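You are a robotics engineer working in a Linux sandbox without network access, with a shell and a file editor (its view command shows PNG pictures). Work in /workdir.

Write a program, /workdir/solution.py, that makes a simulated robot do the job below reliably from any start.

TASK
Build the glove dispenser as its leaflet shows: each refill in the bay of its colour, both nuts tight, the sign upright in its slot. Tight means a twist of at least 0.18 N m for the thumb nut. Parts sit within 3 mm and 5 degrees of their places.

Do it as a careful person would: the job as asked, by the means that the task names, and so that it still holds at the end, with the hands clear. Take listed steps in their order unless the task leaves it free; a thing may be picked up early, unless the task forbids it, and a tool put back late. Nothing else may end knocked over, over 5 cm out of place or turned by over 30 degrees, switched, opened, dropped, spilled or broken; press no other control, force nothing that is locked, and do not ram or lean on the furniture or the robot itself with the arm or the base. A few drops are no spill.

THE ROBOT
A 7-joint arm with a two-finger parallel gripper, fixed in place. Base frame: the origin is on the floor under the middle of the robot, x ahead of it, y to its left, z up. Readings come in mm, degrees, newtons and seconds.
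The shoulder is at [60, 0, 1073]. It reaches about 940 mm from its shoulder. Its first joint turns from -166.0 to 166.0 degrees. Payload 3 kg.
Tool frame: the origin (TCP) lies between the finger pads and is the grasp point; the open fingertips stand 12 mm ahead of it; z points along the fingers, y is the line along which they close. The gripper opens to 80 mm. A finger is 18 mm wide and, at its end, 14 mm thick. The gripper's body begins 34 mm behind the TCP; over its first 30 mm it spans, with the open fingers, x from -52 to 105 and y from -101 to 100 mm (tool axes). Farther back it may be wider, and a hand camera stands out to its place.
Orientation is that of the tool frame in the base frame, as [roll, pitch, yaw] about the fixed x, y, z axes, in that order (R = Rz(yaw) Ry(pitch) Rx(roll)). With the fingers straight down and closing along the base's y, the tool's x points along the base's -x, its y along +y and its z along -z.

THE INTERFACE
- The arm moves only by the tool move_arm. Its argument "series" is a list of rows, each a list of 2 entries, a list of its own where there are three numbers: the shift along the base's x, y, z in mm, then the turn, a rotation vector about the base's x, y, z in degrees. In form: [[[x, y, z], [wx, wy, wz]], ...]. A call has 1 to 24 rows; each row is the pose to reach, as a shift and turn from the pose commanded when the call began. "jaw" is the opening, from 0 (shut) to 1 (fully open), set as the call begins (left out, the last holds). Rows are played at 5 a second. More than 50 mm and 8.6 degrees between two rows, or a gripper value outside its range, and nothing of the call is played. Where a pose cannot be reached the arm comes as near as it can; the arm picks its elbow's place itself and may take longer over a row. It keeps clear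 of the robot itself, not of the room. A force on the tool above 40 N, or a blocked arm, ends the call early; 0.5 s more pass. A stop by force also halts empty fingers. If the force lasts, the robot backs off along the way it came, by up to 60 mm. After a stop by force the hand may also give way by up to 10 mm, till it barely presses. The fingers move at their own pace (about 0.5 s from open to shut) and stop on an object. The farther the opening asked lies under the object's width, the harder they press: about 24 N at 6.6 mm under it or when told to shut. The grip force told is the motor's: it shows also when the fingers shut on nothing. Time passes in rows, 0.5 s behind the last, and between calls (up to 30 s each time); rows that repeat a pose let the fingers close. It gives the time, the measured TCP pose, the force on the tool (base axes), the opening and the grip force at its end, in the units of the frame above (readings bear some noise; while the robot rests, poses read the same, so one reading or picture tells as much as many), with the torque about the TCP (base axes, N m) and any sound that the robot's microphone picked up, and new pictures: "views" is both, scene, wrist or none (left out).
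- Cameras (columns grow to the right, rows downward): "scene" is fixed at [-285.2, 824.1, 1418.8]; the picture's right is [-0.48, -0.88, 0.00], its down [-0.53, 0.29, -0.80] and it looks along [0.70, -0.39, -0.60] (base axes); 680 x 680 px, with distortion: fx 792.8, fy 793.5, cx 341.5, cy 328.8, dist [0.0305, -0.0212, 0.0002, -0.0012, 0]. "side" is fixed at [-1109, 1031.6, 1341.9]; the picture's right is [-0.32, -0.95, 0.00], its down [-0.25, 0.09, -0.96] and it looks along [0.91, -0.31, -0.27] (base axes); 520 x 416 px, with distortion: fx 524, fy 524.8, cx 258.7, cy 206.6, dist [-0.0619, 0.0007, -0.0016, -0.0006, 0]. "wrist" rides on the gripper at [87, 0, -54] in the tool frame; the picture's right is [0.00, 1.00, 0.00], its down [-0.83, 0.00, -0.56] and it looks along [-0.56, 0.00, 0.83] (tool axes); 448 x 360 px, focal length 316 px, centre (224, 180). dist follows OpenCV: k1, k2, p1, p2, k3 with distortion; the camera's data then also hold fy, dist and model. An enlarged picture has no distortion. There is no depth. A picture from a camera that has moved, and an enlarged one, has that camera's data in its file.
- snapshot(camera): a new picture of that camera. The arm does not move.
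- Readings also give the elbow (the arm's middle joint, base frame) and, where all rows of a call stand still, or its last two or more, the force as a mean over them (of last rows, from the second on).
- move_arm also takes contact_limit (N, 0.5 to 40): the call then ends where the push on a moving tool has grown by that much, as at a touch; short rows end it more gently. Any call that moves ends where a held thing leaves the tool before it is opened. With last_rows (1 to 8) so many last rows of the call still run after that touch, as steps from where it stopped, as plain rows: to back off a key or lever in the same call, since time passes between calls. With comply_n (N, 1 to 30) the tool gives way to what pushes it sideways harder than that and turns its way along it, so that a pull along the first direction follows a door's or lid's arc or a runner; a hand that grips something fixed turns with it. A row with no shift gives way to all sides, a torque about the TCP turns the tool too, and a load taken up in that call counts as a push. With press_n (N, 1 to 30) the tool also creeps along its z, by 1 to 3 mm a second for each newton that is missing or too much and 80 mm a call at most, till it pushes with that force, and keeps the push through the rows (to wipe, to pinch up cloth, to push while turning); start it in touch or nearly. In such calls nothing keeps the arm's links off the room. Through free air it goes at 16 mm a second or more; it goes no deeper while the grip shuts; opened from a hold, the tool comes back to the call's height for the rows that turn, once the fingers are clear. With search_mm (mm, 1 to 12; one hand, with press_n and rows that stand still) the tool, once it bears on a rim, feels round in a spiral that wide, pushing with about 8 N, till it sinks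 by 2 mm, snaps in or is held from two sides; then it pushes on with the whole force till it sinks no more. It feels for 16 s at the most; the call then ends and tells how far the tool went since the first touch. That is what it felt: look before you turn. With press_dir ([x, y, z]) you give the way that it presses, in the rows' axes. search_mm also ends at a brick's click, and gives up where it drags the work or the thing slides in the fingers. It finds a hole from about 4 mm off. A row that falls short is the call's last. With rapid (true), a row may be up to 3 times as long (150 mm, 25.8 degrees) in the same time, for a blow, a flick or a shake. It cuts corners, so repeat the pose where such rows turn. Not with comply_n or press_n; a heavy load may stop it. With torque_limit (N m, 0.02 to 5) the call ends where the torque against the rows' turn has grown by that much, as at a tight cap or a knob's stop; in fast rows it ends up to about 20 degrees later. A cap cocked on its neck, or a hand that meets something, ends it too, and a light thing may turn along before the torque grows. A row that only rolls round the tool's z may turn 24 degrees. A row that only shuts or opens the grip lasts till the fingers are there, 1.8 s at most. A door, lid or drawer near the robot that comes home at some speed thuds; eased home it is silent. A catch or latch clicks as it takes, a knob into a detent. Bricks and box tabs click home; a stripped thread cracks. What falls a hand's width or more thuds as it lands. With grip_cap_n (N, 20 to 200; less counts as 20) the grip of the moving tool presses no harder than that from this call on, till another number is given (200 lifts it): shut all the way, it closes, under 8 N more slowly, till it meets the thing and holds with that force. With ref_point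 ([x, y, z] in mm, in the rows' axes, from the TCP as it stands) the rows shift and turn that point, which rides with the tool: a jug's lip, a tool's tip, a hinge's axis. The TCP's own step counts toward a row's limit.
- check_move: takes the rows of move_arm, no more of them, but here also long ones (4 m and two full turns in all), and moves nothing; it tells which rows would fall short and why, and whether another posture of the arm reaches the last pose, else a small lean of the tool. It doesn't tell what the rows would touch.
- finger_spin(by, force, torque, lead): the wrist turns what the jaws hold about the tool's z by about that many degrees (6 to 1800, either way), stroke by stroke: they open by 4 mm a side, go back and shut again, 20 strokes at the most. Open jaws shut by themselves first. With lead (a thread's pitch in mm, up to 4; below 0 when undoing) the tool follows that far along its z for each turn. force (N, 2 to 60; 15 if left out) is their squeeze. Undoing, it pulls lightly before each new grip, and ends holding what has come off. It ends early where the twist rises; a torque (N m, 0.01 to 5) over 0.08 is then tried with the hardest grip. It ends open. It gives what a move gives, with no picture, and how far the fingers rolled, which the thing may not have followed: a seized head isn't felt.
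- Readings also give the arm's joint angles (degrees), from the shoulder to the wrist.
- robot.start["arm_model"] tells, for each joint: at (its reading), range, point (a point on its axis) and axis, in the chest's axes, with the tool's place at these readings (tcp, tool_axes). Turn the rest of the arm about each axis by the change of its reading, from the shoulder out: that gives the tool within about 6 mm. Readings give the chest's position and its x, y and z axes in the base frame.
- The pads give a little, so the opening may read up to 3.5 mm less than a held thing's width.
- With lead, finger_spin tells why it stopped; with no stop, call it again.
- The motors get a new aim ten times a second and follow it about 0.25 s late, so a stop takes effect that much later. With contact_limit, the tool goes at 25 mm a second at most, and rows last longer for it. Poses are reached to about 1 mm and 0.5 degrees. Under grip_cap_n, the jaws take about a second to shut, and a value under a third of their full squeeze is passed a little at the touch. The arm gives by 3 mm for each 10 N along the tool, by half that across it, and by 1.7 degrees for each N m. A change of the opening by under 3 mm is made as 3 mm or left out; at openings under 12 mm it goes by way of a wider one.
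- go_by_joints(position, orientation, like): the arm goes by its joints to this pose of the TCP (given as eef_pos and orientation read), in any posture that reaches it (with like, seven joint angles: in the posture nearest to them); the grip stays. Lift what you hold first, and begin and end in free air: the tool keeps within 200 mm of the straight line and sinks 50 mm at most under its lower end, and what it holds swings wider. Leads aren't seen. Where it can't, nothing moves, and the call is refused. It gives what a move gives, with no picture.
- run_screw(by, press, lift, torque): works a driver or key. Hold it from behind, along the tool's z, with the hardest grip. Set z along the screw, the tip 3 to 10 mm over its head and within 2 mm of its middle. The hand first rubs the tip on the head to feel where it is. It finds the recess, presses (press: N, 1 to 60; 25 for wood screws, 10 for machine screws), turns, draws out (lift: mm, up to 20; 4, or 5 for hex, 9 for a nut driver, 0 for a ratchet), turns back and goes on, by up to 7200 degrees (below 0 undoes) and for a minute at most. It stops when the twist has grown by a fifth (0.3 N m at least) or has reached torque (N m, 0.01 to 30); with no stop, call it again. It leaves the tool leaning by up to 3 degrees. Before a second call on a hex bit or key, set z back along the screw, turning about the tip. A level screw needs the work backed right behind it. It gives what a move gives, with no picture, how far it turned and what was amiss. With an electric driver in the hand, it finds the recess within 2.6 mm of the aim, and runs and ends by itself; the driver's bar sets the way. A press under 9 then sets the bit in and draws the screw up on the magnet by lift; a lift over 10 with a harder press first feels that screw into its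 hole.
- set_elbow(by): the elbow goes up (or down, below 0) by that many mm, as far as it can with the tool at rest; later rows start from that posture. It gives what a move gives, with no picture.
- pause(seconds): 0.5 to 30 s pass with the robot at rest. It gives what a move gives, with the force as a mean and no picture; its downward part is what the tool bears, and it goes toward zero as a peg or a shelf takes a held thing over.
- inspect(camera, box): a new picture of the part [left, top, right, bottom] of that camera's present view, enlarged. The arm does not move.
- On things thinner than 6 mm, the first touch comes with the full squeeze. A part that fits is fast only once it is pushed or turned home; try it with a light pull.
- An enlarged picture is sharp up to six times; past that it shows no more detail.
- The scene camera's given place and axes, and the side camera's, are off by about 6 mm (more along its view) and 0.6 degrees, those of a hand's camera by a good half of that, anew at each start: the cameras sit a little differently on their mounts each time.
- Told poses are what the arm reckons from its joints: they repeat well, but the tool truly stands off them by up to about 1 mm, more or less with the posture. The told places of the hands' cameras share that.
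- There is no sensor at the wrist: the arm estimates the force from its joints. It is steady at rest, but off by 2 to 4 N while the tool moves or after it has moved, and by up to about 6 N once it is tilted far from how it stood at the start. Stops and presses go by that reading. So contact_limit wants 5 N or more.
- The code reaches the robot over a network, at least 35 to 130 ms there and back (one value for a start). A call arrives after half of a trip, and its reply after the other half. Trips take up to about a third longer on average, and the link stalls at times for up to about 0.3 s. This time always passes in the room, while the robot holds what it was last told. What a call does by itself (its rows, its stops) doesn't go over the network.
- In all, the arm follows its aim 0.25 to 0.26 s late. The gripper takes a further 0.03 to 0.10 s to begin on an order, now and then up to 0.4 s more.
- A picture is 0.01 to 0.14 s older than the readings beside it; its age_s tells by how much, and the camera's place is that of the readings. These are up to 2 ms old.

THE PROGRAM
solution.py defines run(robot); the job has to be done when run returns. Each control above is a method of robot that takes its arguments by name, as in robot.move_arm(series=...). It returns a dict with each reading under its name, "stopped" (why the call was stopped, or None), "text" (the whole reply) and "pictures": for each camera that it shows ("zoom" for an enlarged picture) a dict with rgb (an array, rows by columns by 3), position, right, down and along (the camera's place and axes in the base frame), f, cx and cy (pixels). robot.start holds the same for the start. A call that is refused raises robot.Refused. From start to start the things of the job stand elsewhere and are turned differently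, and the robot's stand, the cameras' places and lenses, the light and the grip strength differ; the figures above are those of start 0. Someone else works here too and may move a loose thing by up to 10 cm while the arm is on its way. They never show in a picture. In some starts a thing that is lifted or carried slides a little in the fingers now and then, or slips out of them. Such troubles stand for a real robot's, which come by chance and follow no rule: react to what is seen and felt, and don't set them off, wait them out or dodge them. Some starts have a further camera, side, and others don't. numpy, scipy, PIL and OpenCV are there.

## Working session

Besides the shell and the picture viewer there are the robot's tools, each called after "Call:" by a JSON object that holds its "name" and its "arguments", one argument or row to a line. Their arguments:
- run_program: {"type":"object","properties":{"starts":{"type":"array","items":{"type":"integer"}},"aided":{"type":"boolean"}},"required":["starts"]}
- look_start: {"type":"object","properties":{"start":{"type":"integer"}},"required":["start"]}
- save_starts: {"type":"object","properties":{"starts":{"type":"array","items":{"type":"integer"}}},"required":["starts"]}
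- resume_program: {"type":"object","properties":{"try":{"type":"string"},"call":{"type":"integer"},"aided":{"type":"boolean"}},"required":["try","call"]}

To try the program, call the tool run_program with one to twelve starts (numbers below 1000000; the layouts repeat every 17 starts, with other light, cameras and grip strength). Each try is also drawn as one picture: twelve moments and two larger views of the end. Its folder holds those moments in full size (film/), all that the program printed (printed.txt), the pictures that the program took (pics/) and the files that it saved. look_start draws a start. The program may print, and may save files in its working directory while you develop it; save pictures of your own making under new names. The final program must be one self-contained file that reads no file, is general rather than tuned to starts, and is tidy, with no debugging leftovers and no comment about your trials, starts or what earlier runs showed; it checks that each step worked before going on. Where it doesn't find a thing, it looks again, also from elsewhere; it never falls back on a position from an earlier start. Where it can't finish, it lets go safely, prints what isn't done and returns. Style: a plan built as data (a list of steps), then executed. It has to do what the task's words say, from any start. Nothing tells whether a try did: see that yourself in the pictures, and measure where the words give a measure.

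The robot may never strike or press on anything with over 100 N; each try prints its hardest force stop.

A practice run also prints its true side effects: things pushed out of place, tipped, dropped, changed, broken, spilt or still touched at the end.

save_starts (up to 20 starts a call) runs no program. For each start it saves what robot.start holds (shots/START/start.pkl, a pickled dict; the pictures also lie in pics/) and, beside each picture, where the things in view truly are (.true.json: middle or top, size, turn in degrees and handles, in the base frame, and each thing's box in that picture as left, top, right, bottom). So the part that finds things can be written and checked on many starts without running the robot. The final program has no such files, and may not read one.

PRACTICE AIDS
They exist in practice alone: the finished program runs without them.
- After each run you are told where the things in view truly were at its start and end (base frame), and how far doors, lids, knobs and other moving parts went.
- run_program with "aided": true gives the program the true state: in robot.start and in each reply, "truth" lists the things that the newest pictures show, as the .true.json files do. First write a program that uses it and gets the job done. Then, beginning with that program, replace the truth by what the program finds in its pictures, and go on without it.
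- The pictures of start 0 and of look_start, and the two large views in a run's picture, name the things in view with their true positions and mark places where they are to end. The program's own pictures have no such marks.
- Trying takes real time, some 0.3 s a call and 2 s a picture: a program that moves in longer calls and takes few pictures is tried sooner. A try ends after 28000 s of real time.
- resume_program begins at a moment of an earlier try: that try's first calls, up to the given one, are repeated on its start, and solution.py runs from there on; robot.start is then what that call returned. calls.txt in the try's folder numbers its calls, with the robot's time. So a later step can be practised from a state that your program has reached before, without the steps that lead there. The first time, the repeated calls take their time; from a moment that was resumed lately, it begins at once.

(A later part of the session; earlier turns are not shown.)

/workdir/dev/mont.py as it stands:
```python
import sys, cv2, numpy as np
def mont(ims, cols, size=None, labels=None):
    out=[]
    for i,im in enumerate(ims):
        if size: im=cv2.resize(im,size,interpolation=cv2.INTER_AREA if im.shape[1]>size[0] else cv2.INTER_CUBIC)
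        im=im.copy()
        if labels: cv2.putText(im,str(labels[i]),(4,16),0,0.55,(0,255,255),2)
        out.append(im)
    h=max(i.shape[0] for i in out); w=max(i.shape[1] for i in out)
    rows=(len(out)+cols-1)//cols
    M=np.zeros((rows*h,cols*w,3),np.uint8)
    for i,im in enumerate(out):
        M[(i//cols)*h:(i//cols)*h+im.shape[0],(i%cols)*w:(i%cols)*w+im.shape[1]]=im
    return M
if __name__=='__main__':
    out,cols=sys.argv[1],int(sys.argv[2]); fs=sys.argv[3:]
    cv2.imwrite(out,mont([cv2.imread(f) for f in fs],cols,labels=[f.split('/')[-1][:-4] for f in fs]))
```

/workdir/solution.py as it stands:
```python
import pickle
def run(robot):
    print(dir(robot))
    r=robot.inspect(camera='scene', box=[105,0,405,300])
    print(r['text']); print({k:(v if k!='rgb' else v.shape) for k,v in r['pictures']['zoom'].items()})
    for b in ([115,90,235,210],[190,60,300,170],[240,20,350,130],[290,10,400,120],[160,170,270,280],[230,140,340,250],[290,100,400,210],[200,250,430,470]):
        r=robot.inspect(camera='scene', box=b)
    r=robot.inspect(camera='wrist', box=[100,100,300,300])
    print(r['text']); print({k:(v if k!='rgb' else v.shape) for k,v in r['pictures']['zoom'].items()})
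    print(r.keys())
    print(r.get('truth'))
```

View /workdir/v/a.png

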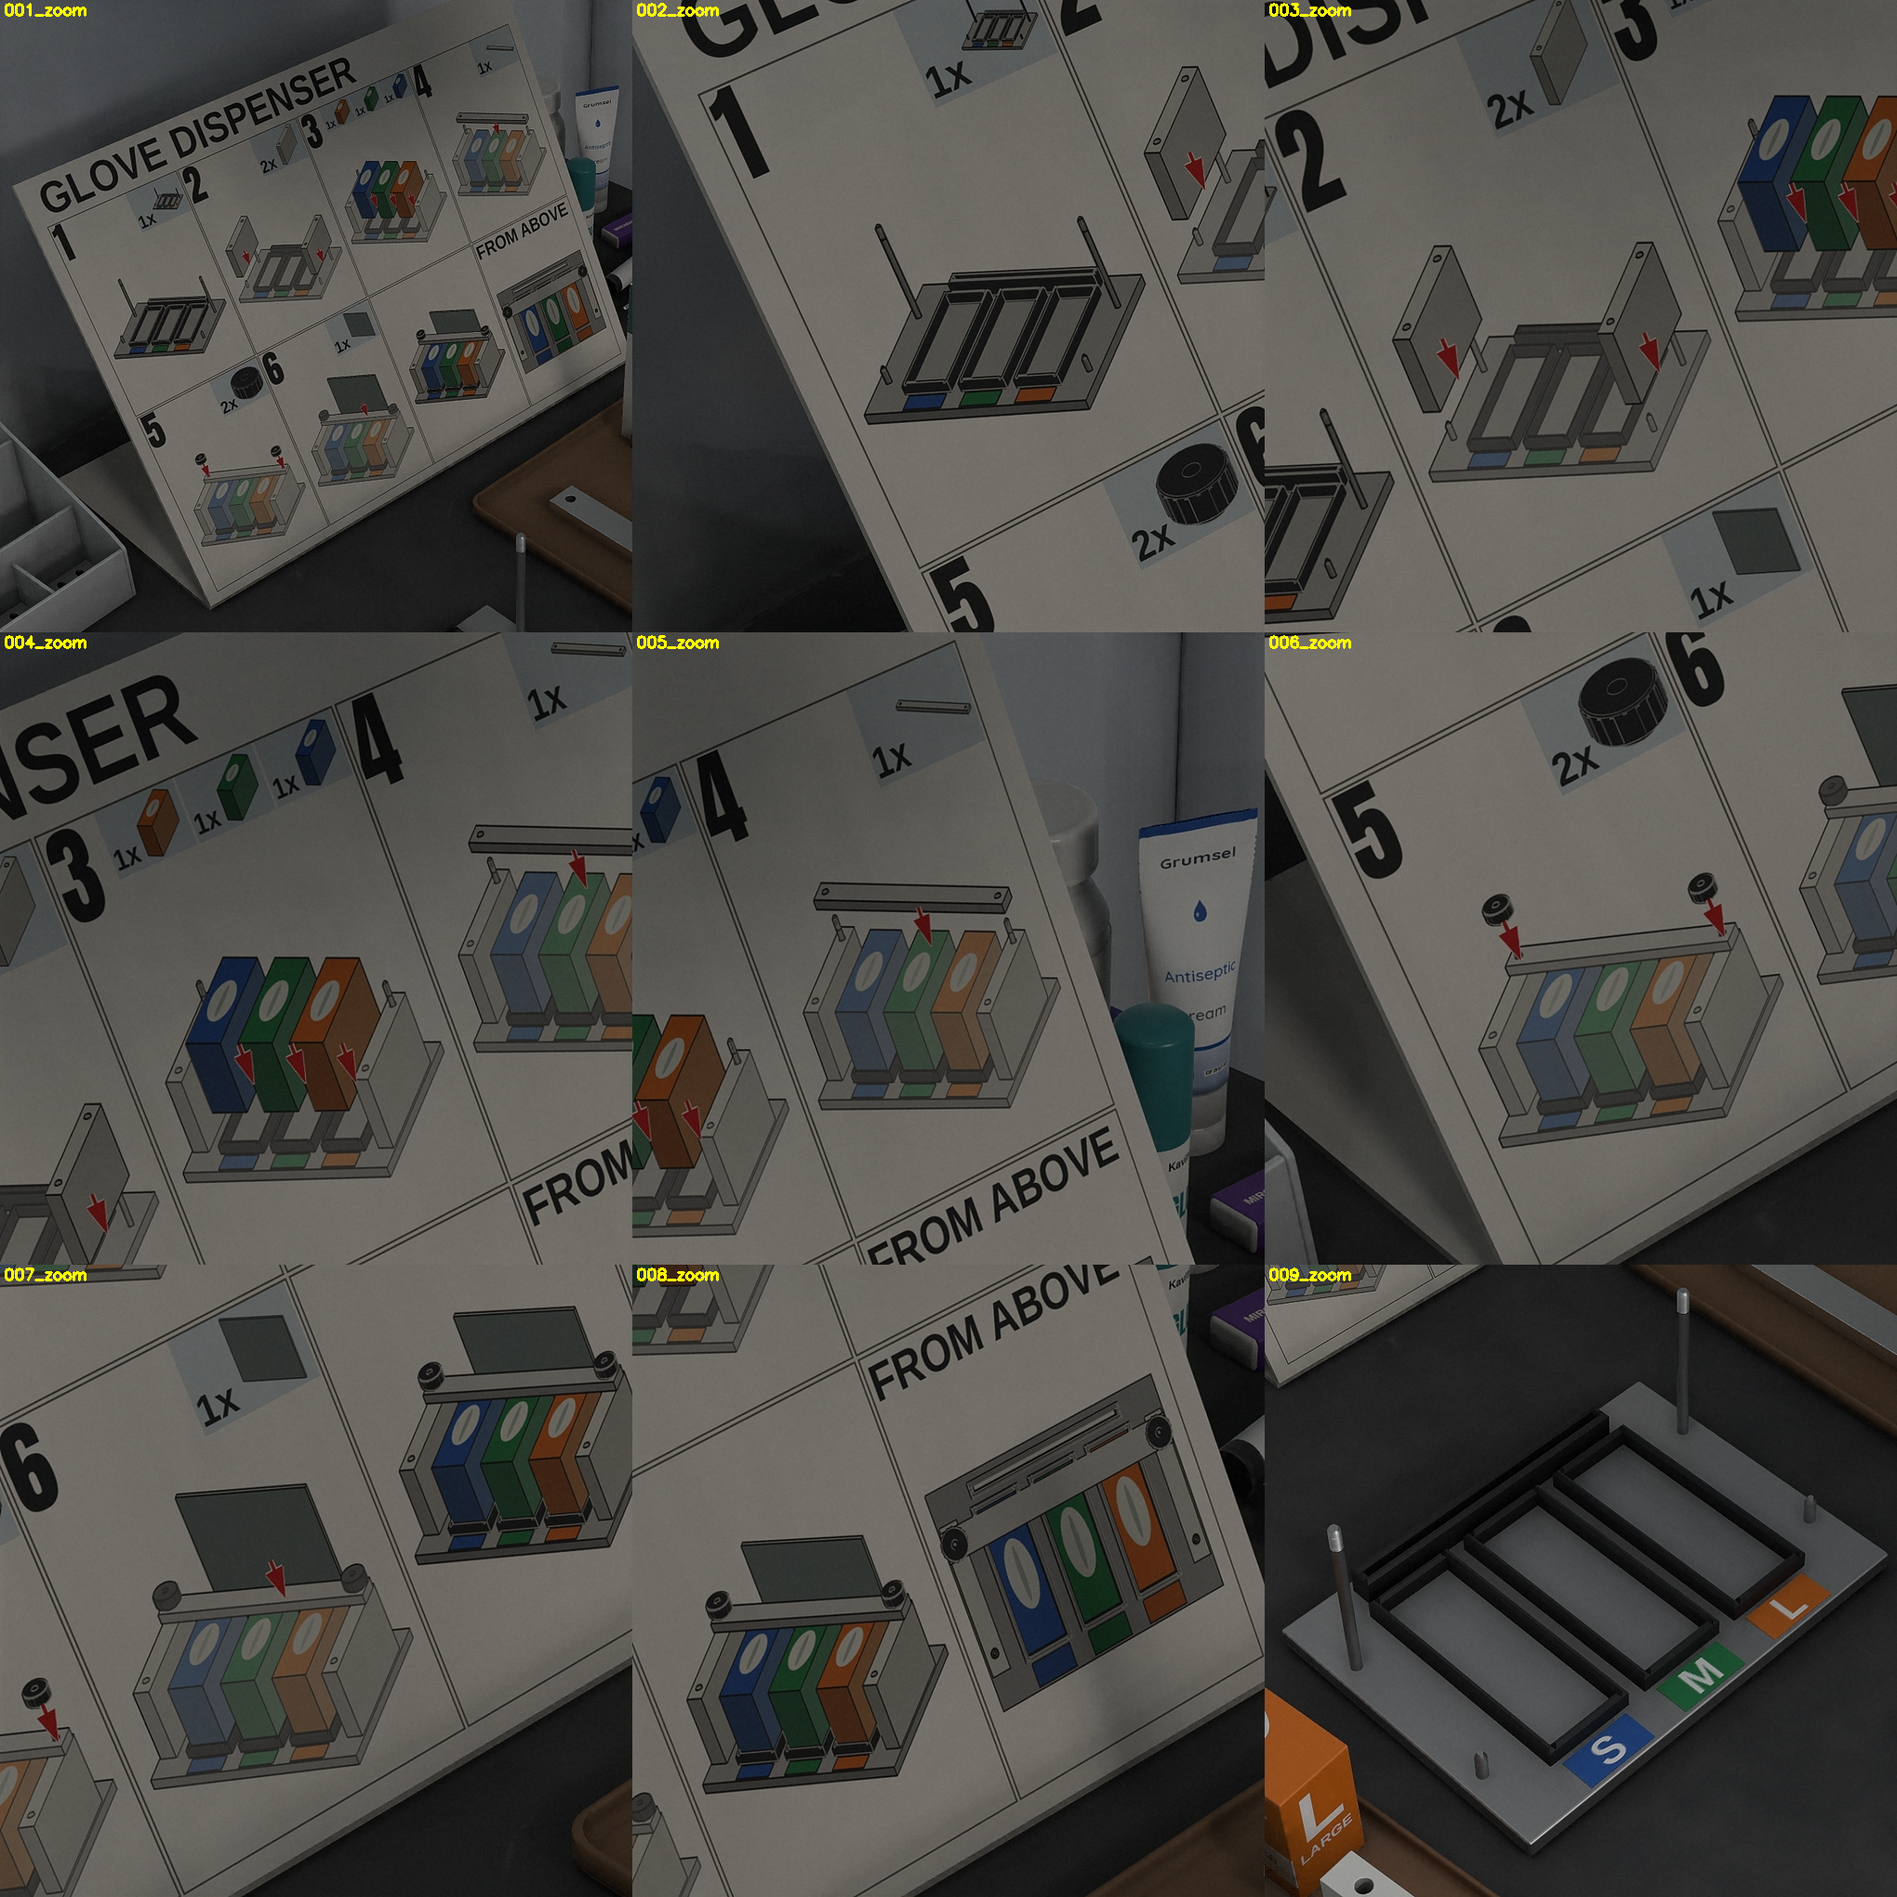

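```bash
cd /workdir; cat > dev/ex_lib.py <<'E'
import numpy as np, pickle, os, sys, time
from scipy.spatial.transform import Rotation as Rot
def Rz(d):
    c,s=np.cos(np.radians(d)),np.sin(np.radians(d)); return np.array([[c,-s,0],[s,c,0],[0,0,1.]])
def Ry(d):
    c,s=np.cos(np.radians(d)),np.sin(np.radians(d)); return np.array([[c,0,s],[0,1,0],[-s,0,c]])
def down(yaw,pitch=0):
    # tool x (camera side) along yaw
    return Rz(yaw)@np.diag([1.,-1,-1])@Ry(pitch)
class Arm:
    def __init__(s,robot):
        s.r=robot; s.take(robot.start); s.log=[]
    def take(s,r):
        if 'eef_pos' in r:
            s.last=r; s.p=np.array(r['eef_pos']); s.R=Rot.from_euler('xyz',r['orientation'],degrees=True).as_matrix()
        return r
    def rows(s,p,R,step=40,ang=8,turn=None):
        d=np.array(p)-s.p; w=Rot.from_matrix(R@s.R.T).as_rotvec(degrees=True)
        n=int(max(1,np.ceil(np.linalg.norm(d)/step),np.ceil(np.linalg.norm(w)/ang)))
        return [[(d*k/n).tolist(),(w*k/n).tolist()] for k in range(1,n+1)]
    def go(s,p,R,step=40,**kw):
        while True:
            rows=s.rows(p,R,step)
            r=s.take(s.r.move_arm(series=rows[:24],**kw))
            if len(rows)<=24 or r['stopped']: break
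        if r['stopped']: print('STOP',r['text'])
        return r
    def shot(s,cam='wrist',box=None,tag=''):
        r=s.r.snapshot(camera=cam) if box is None else s.r.inspect(camera=cam,box=[int(b) for b in box])
        pic=r['pictures'][cam if box is None else 'zoom']
        s.log.append(dict(tag=tag,cam=cam,pic=pic,p=s.p.copy(),R=s.R.copy(),q=s.last['joint angles']))
        return pic
    def save(s,name='log.pkl'):
        pickle.dump(s.log,open(name,'wb'))
def proj(pic,P):
    d=np.atleast_2d(P)-pic['position']
    z=d@pic['along']; return np.stack([pic['cx']+pic['f']*(d@pic['right'])/z,pic['cy']+pic['f']*(d@pic['down'])/z],1)
def aim(target,yaw,dist,pitch=0):
    R=down(yaw,pitch); al=R@np.array([-0.5611,0,0.8278]); c=np.array(target)-al*dist
    return c-R@np.array([87,0,-54.]),R
def box_at(pic,P,zoom):
    u,v=proj(pic,P)[0]; w,h=448/zoom/2,360/zoom/2
    u=np.clip(u,w,448-w); v=np.clip(v,h,360-h)
    return [u-w,v-h,u+w,v+h]
E
cat dev/ex_lib.py > solution.py; cat >> solution.py <<'E'
def run(robot):
    print(os.getcwd(), os.path.exists('/workdir/dev'), os.cpu_count())
    a=Arm(robot)
    T={}
    for t in robot.start['truth']: T.setdefault(t['name'],[]).append(t)
    b=T['dispenser base'][0]; c=np.array(b['centre']); c[2]=730; Rb=Rz(b['yaw'])
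    r=robot.check_move(series=[[[400,400,-200],[0,0,0]],[[0,0,0],[0,0,-170]]]); print(r)
    for yaw in (220,150,90,300):
        p,R=aim(c,yaw,330)
        r=a.go(p,R); print(yaw,p.round(1),r['eef_pos'],r['orientation'],r['joint angles'],r['contact_force'],r['time_s'])
        if yaw==220: print(r['text'])
        if yaw==90:
            pass
        pic=a.shot(tag='base')
        for P in ([-105,40,50],[105,40,50],[-70,-55,0],[70,-55,0],[-60,55,0],[60,55,0]):
            a.shot(box=box_at(pic,c+Rb@np.array(P),2.6),tag='basez')
        if yaw==90:
            a.go(*aim(c,200,330))
    a.save()
E
```

```text
(no output)
```

Call:
{"name": "run_program", "arguments": {
  "starts": [6],
  "aided": true
}}

```text
start 6: the program ran to its end; ended at 17 s after 34 calls; force stops 0; side effects: none; picture: runs/003_start6/film.png
truly, at the start (base frame, mm): dispenser base middle [469.0, 513.0, 774.0], turned -49.0 degrees; side cheek middle [178.0, 633.0, 760.0], turned -43.0 degrees; side cheek middle [236.0, 579.0, 760.0], turned -43.0 degrees; blue glove refill middle [265.0, 765.0, 760.0], turned -43.0 degrees; green glove refill middle [313.0, 720.0, 760.0], turned -43.0 degrees; orange glove refill middle [362.0, 675.0, 760.0], turned -43.0 degrees; keeper bar middle [635.0, 339.0, 729.0], turned 42.0 degrees; gloves sign middle [746.0, 313.0, 791.0], turned 42.0 degrees; thumb nut middle [649.0, 234.0, 731.0], turned -48.0 degrees; thumb nut middle [604.0, 194.0, 731.0], turned -48.0 degrees; dispenser fittings tray middle [667.0, 304.0, 729.0], turned -48.0 degrees
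truly, at the end (base frame, mm): dispenser base middle [469.0, 513.0, 774.0], turned -49.0 degrees; side cheek middle [178.0, 633.0, 760.0], turned -43.0 degrees; side cheek middle [236.0, 579.0, 760.0], turned -43.0 degrees; blue glove refill middle [265.0, 765.0, 760.0], turned -43.0 degrees; green glove refill middle [313.0, 720.0, 760.0], turned -43.0 degrees; orange glove refill middle [362.0, 675.0, 760.0], turned -43.0 degrees; keeper bar middle [635.0, 339.0, 729.0], turned 42.0 degrees; gloves sign middle [746.0, 313.0, 791.0], turned 42.0 degrees; thumb nut middle [649.0, 234.0, 731.0], turned -48.0 degrees; thumb nut middle [604.0, 194.0, 731.0], turned -48.0 degrees; dispenser fittings tray middle [667.0, 304.0, 729.0], turned -48.0 degrees; glove dispenser leaflet middle [839.0, 568.0, 853.0], turned -51.0 degrees; refill tray middle [260.0, 663.0, 725.0], turned -43.0 degrees
truly, parts that move: upper organiser drawer slides from 0 (shut) to 145 (open) mm: 0 at the start, 0 to 0 on the way, 0 at the end; lower organiser drawer slides from 0 (shut) to 145 (open) mm: 0 at the start, 0 to 0 on the way, 0 at the end
74.0, 108.0], 'yaw': -49.0, 'tilt': 0, 'foot_top_z': [720.0, 828.0]}, {'name': 'side cheek', 'centre': [178.0, 633.0, 760.0], 'size': [18.0, 120.0, 73.0], 'yaw': -43.0, 'tilt': 0, 'foot_top_z': [724.0, 797.0]}, {'name': 'side cheek', 'centre': [236.0, 579.0, 760.0], 'size': [18.0, 120.0, 73.0], 'yaw': -43.0, 'tilt': 0, 'foot_top_z': [724.0, 797.0]}, {'name': 'blue glove refill', 'centre': [265.0, 765.0, 760.0], 'size': [40.0, 116.0, 72.0], 'yaw': -43.0, 'tilt': 0, 'foot_top_z': [724.0, 796.0]}, {'name': 'green glove refill', 'centre': [313.0, 720.0, 760.0], 'size': [40.0, 116.0, 72.0], 'yaw': -43.0, 'tilt': 0, 'foot_top_z': [724.0, 796.0]}, {'name':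 'orange glove refill', 'centre': [362.0, 675.0, 760.0], 'size': [40.0, 116.0, 72.0], 'yaw': -43.0, 'tilt': 0, 'foot_top_z': [724.0, 796.0]}, {'name': 'keeper bar', 'centre': [635.0, 339.0, 729.0], 'size': [238.0, 24.0, 10.0], 'yaw': 42.0, 'tilt': 0, 'foot_top_z': [724.0, 734.0]}, {'name': 'gloves sign', 'centre': [746.0, 313.0, 791.0], 'size': [150.0, 4.0, 135.0], 'yaw': 42.0, 'tilt': 0, 'foot_top_z': [724.0, 859.0]}, {'name': 'thumb nut', 'centre': [649.0, 234.0, 731.0], 'size': [26.0, 26.0, 15.0], 'yaw': -48.0, 'tilt': 0, 'foot_top_z': [724.0, 739.0]}, {'name': 'thumb nut', 'centre': [604.0, 194.0, 731.0], 'size': [26.0, 26.0, 15.0], 'yaw': -48.0, 'tilt': 0, 'foot_top_z': [724.0, 739.0]}, {'name': 'dispenser fittings tray', 'centre': [667.0, 304.0, 729.0], 'size': [200.0, 330.0, 18.0], 'yaw': -48.0, 'tilt': 0, 'foot_top_z': [720.0, 738.0]}], 'pictures': {}}
220 [393.8 449.9 949.2] [393.8, 450.3, 949.5] [-179.9, 0.1, -140.2] [37.3, 11.4, 16.5, 123.7, -4.6, 45.4, 16.9] [0.3, -1.4, 0.9] 2.6
time_s: 2.6
eef_pos: [393.8, 450.3, 949.5]
orientation: [-179.9, 0.1, -140.2]
contact_force: [0.3, -1.4, 0.9]
wrist_torque: [0.13, 0.06, 0.05]
finger_gap: 80.2
finger_force: 0.0
joint angles: [37.3, 11.4, 16.5, 123.7, -4.6, 45.4, 16.9]
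elbow: [156.9, 103.9, 1367.0]
joints allow a turn about the tool's z of: [100.0, -230.0]
chest position: [0.0, 0.1, 1072.8]
chest axes: [[1.0, 0.0001, 0.0], [-0.0001, 1.0, 0.0001], [0.0, -0.0001, 1.0]]
150 [384.  562.1 949.2] [383.8, 561.7, 949.4] [-179.9, 0.1, 150.1] [51.9, 24.9, 9.0, 103.1, -4.9, 52.6, 93.0] [1.2, -1.0, 0.5] 5.8
90 [469.  611.2 949.2] [468.0, 612.0, 949.2] [179.8, -0.1, 90.4] [99.3, 72.4, -79.9, 72.6, 70.2, 85.8, 118.5] [0.3, -0.3, 0.3] 9.1
300 [518.1 428.  949.2] [519.1, 428.6, 948.9] [-180.0, -0.1, -60.2] [99.9, 44.4, -67.5, 105.3, 46.2, 63.4, -104.9] [1.0, -0.4, 1.3] 16.5
```

```bash
cd /workdir; ls runs/003_start6; head -c 900 runs/003_start6/printed.txt; python3 dev/mont.py v/a.png 4 $(ls runs/003_start6/pics/*.png | grep -v 000_ | head -16)
```

```text
calls.txt
film
film.png
log.pkl
pics
printed.txt
solution.py
/workdir/runs/003_start6 True 2
{'stopped': None, 'text': 'would fall short: row 1, 2 (row 1: the arm is stretched; short by 241.0 mm and 0.0 degrees; another posture of the arm reaches the last pose)', 'would fall short': 'row 1, 2 (row 1: the arm is stretched; short by 241.0 mm and 0.0 degrees; another posture of the arm reaches the last pose)', 'truth': [{'name': 'dispenser base', 'centre': [469.0, 513.0, 774.0], 'size': [240.0, 174.0, 108.0], 'yaw': -49.0, 'tilt': 0, 'foot_top_z': [720.0, 828.0]}, {'name': 'side cheek', 'centre': [178.0, 633.0, 760.0], 'size': [18.0, 120.0, 73.0], 'yaw': -43.0, 'tilt': 0, 'foot_top_z': [724.0, 797.0]}, {'name': 'side cheek', 'centre': [236.0, 579.0, 760.0], 'size': [18.0, 120.0, 73.0], 'yaw': -43.0, 'tilt': 0, 'foot_top_z': [724.0, 797.0]}, {'name': 'blue glove refill', 'centre': [265.0, 765.0, 760.0], 'size': [40.0, 116.0, 72.0], 'yaw': -43.0, 'tilt
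```

View /workdir/v/a.png

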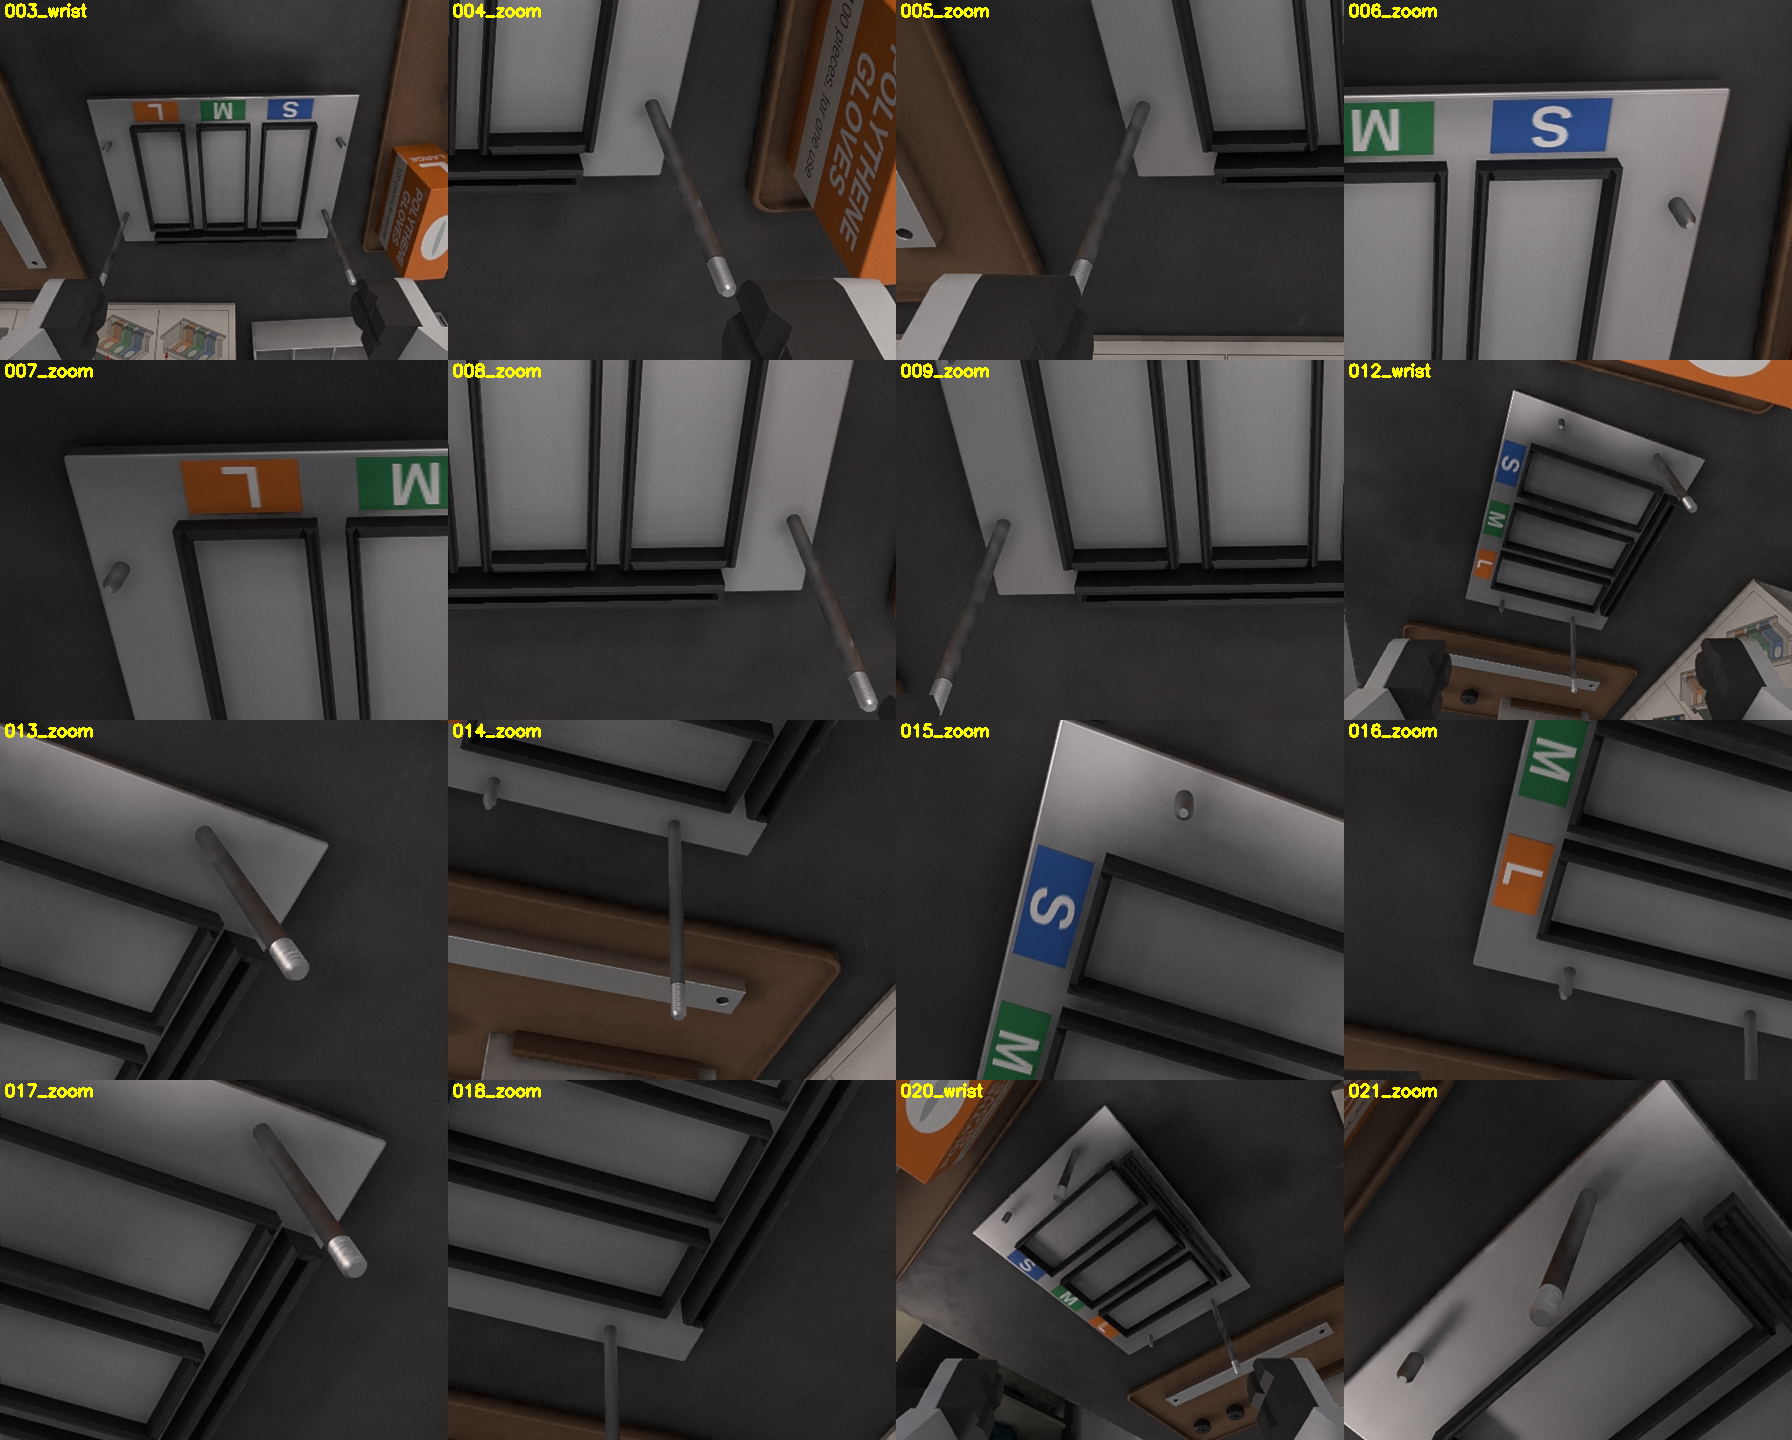

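View /workdir/runs/003_start6/film.png

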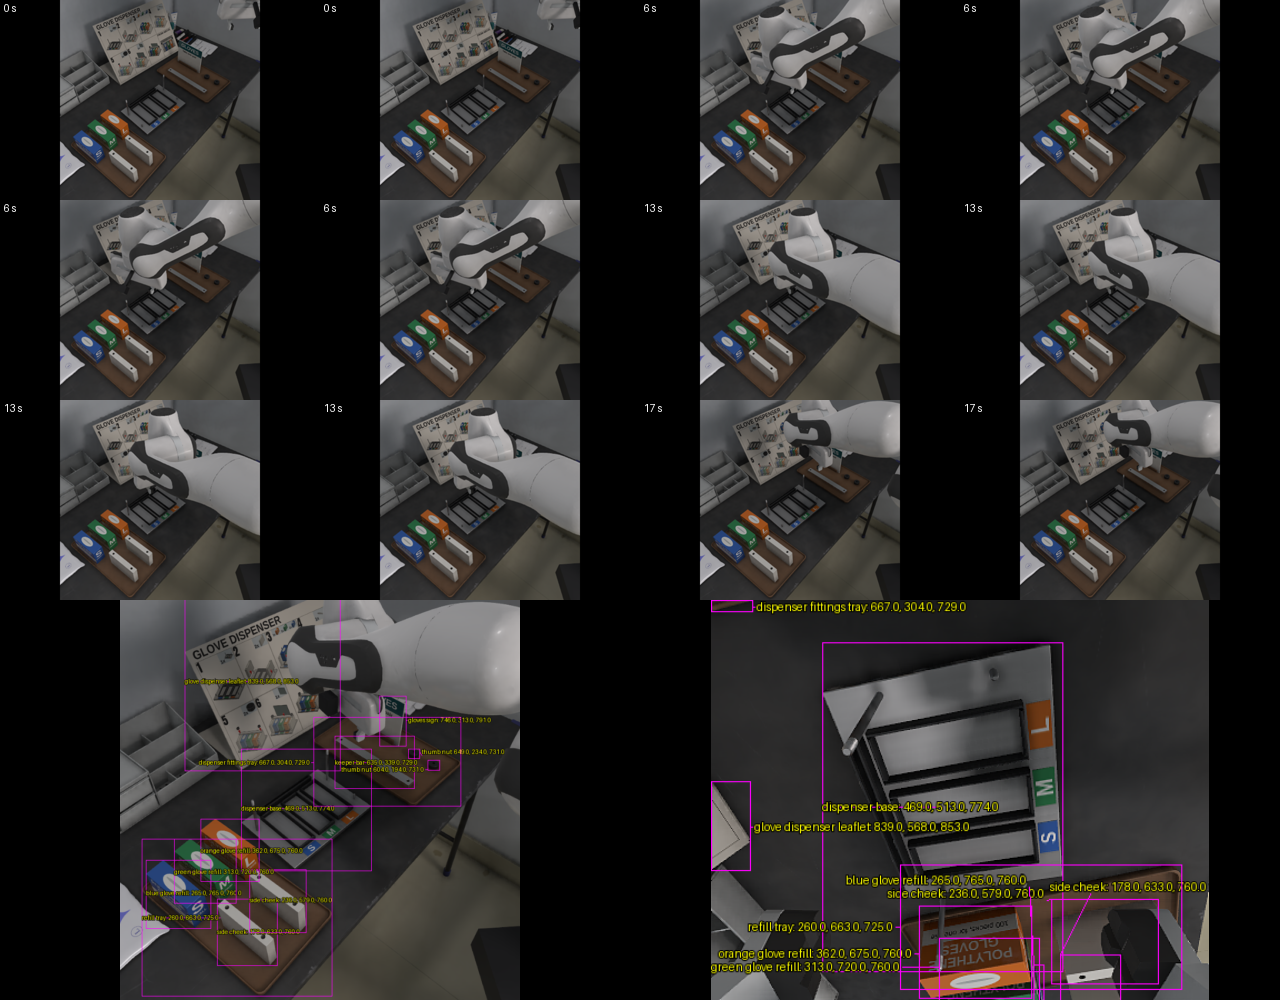

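```bash
cd /workdir; cat dev/ex_lib.py > solution.py; cat >> solution.py <<'E'
def run(robot):
    a=Arm(robot)
    T={}
    for t in robot.start['truth']: T.setdefault(t['name'],[]).append(t)
    def view(name,k,yaw,dist,pts,zoom,pitch=0,dz=0):
        t=T[name][k]; c=np.array(t['centre'])+[0,0,dz]; Rb=Rz(t['yaw'])
        p,R=aim(c,yaw,dist,pitch)
        a.go([a.p[0],a.p[1],max(a.p[2],980)],a.R)
        a.go([p[0],p[1],max(p[2],980)],R)
        r=a.go(p,R); print(name,yaw,p.round(1),r['eef_pos'],r['orientation'],r['joint angles'])
        pic=a.shot(tag=name)
        for P in pts: a.shot(box=box_at(pic,c+Rb@np.array(P),zoom),tag=name+'z')
    view('side cheek',0,227,230,[[0,45,0],[0,-45,0]],3,dz=36)
    view('side cheek',1,317,260,[[0,45,0],[0,-45,0]],3,dz=36)
    view('green glove refill',0,227,260,[[0,45,0],[0,-45,0]],3,dz=36)
    view('orange glove refill',0,317,260,[[0,45,0],[0,-45,0]],3,dz=36)
    view('orange glove refill',0,387,300,[[0,45,0],[0,-45,0]],3,dz=0)
    view('keeper bar',0,222,300,[[105,0,0],[-105,0,0]],4)
    view('thumb nut',0,222,220,[[0,0,0]],6)
    view('thumb nut',1,280,220,[[0,0,0]],6)
    view('gloves sign',0,222,260,[[60,0,0],[-60,0,0],[-60,0,-120]],3,dz=60)
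    view('gloves sign',0,312,260,[[60,0,0],[-60,0,0],[-60,0,-120]],3,dz=60)
    view('gloves sign',0,132,300,[[60,0,0],[-60,0,-120]],3,dz=60)
    a.save()
E
```

```text
(no output)
```

Call:
{"name": "run_program", "arguments": {
  "starts": [6],
  "aided": true
}}

```text
start 6: the program ran to its end; ended at 61 s after 66 calls; force stops 0; side effects: none; picture: runs/004_start6/film.png
truly, at the start (base frame, mm): dispenser base middle [469.0, 513.0, 774.0], turned -49.0 degrees; side cheek middle [178.0, 633.0, 760.0], turned -43.0 degrees; side cheek middle [236.0, 579.0, 760.0], turned -43.0 degrees; blue glove refill middle [265.0, 765.0, 760.0], turned -43.0 degrees; green glove refill middle [313.0, 720.0, 760.0], turned -43.0 degrees; orange glove refill middle [362.0, 675.0, 760.0], turned -43.0 degrees; keeper bar middle [635.0, 339.0, 729.0], turned 42.0 degrees; gloves sign middle [746.0, 313.0, 791.0], turned 42.0 degrees; thumb nut middle [649.0, 234.0, 731.0], turned -48.0 degrees; thumb nut middle [604.0, 194.0, 731.0], turned -48.0 degrees; dispenser fittings tray middle [667.0, 304.0, 729.0], turned -48.0 degrees
truly, at the end (base frame, mm): dispenser base middle [469.0, 513.0, 774.0], turned -49.0 degrees; side cheek middle [178.0, 633.0, 760.0], turned -43.0 degrees; side cheek middle [236.0, 579.0, 760.0], turned -43.0 degrees; blue glove refill middle [265.0, 765.0, 760.0], turned -43.0 degrees; green glove refill middle [313.0, 720.0, 760.0], turned -43.0 degrees; orange glove refill middle [362.0, 675.0, 760.0], turned -43.0 degrees; keeper bar middle [635.0, 339.0, 729.0], turned 42.0 degrees; gloves sign middle [746.0, 313.0, 791.0], turned 42.0 degrees; thumb nut middle [649.0, 234.0, 731.0], turned -48.0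 degrees; thumb nut middle [604.0, 194.0, 731.0], turned -48.0 degrees; dispenser fittings tray middle [667.0, 304.0, 729.0], turned -48.0 degrees; glove dispenser leaflet middle [839.0, 568.0, 853.0], turned -51.0 degrees; loose stack of plastic gloves middle [906.0, 203.0, 723.0], its own corners [[819.0, 210.0, 722.0], [911.0, 114.0, 723.0], [1003.0, 220.0, 723.0], [896.0, 298.0, 722.0]], 100% lying open; glue stick middle [1041.0, 373.0, 768.0], turned -25.0 degrees
truly, parts that move: upper organiser drawer slides from 0 (shut) to 145 (open) mm: 0 at the start, 0 to 0 on the way, 0 at the end; lower organiser drawer slides from 0 (shut) to 145 (open) mm: 0 at the start, 0 to 0 on the way, 0 at the end
side cheek 227 [149.3 602.2 932.4] [149.4, 602.3, 933.8] [179.9, -0.3, -133.1] [53.2, 22.6, 30.1, 112.9, -14.7, 48.4, 44.3]
side cheek 317 [279.1 538.8 957.2] [278.8, 538.3, 956.9] [-179.8, -0.3, -43.3] [30.1, 17.2, 39.4, 118.6, -14.8, 48.9, -58.6]
green glove refill 227 [272.8 676.9 957.2] [272.0, 677.5, 957.7] [-180.0, 0.1, -132.6] [55.0, 36.9, 22.7, 84.9, -15.4, 61.1, 33.6]
orange glove refill 317 [405.1 634.8 957.2] [404.9, 634.9, 958.3] [-180.0, 0.0, -43.2] [36.5, 42.6, 34.4, 80.0, -24.9, 65.1, -62.6]
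orange glove refill 387 [434.5 711.9 954.3] [431.8, 710.2, 954.0] [-179.9, 0.1, 27.0] [54.4, 70.5, 30.6, 26.3, -28.5, 86.6, -139.6]
keeper bar 222 [574.6 284.6 923.3] [574.8, 284.3, 923.9] [-179.8, 0.1, -138.0] [-31.9, 38.8, 66.3, 115.7, -44.3, 55.6, 15.6]
thumb nut 222 [621.9 209.6 859.1] [621.8, 210.1, 858.4] [-179.7, -0.2, -138.0] [-33.8, 46.1, 58.7, 112.8, -51.6, 52.3, 10.7]
thumb nut 280 [610.3 158.1 859.1] [610.6, 158.7, 859.1] [179.9, 0.0, -80.0] [-47.4, 51.8, 67.8, 117.8, -60.5, 56.7, -46.4]
gloves sign 222 [ 702.2  273.6 1012.2] [702.9, 273.0, 1013.0] [179.7, -0.1, -137.8] [-20.3, 46.8, 61.6, 83.0, -41.4, 75.0, 2.2]
gloves sign 312 [ 785.4  269.2 1012.2] [786.0, 268.8, 1011.4] [179.8, -0.2, -48.5] [-6.2, 64.2, 63.7, 49.4, -54.1, 89.0, -94.8]
gloves sign 132 [ 691.6  373.4 1045.3] [691.6, 372.8, 1046.6] [-179.9, 0.1, 132.3] [-0.1, 46.3, 49.8, 68.0, -34.2, 80.1, 93.6]
```

```bash
cd /workdir; python3 dev/mont.py v/a.png 4 $(ls runs/004_start6/pics/*.png | grep -v 000_ | head -16);  python3 dev/mont.py v/b.png 4 $(ls runs/004_start6/pics/*.png | grep -v 000_ | tail -n +17)
```

```text
(no output)
```

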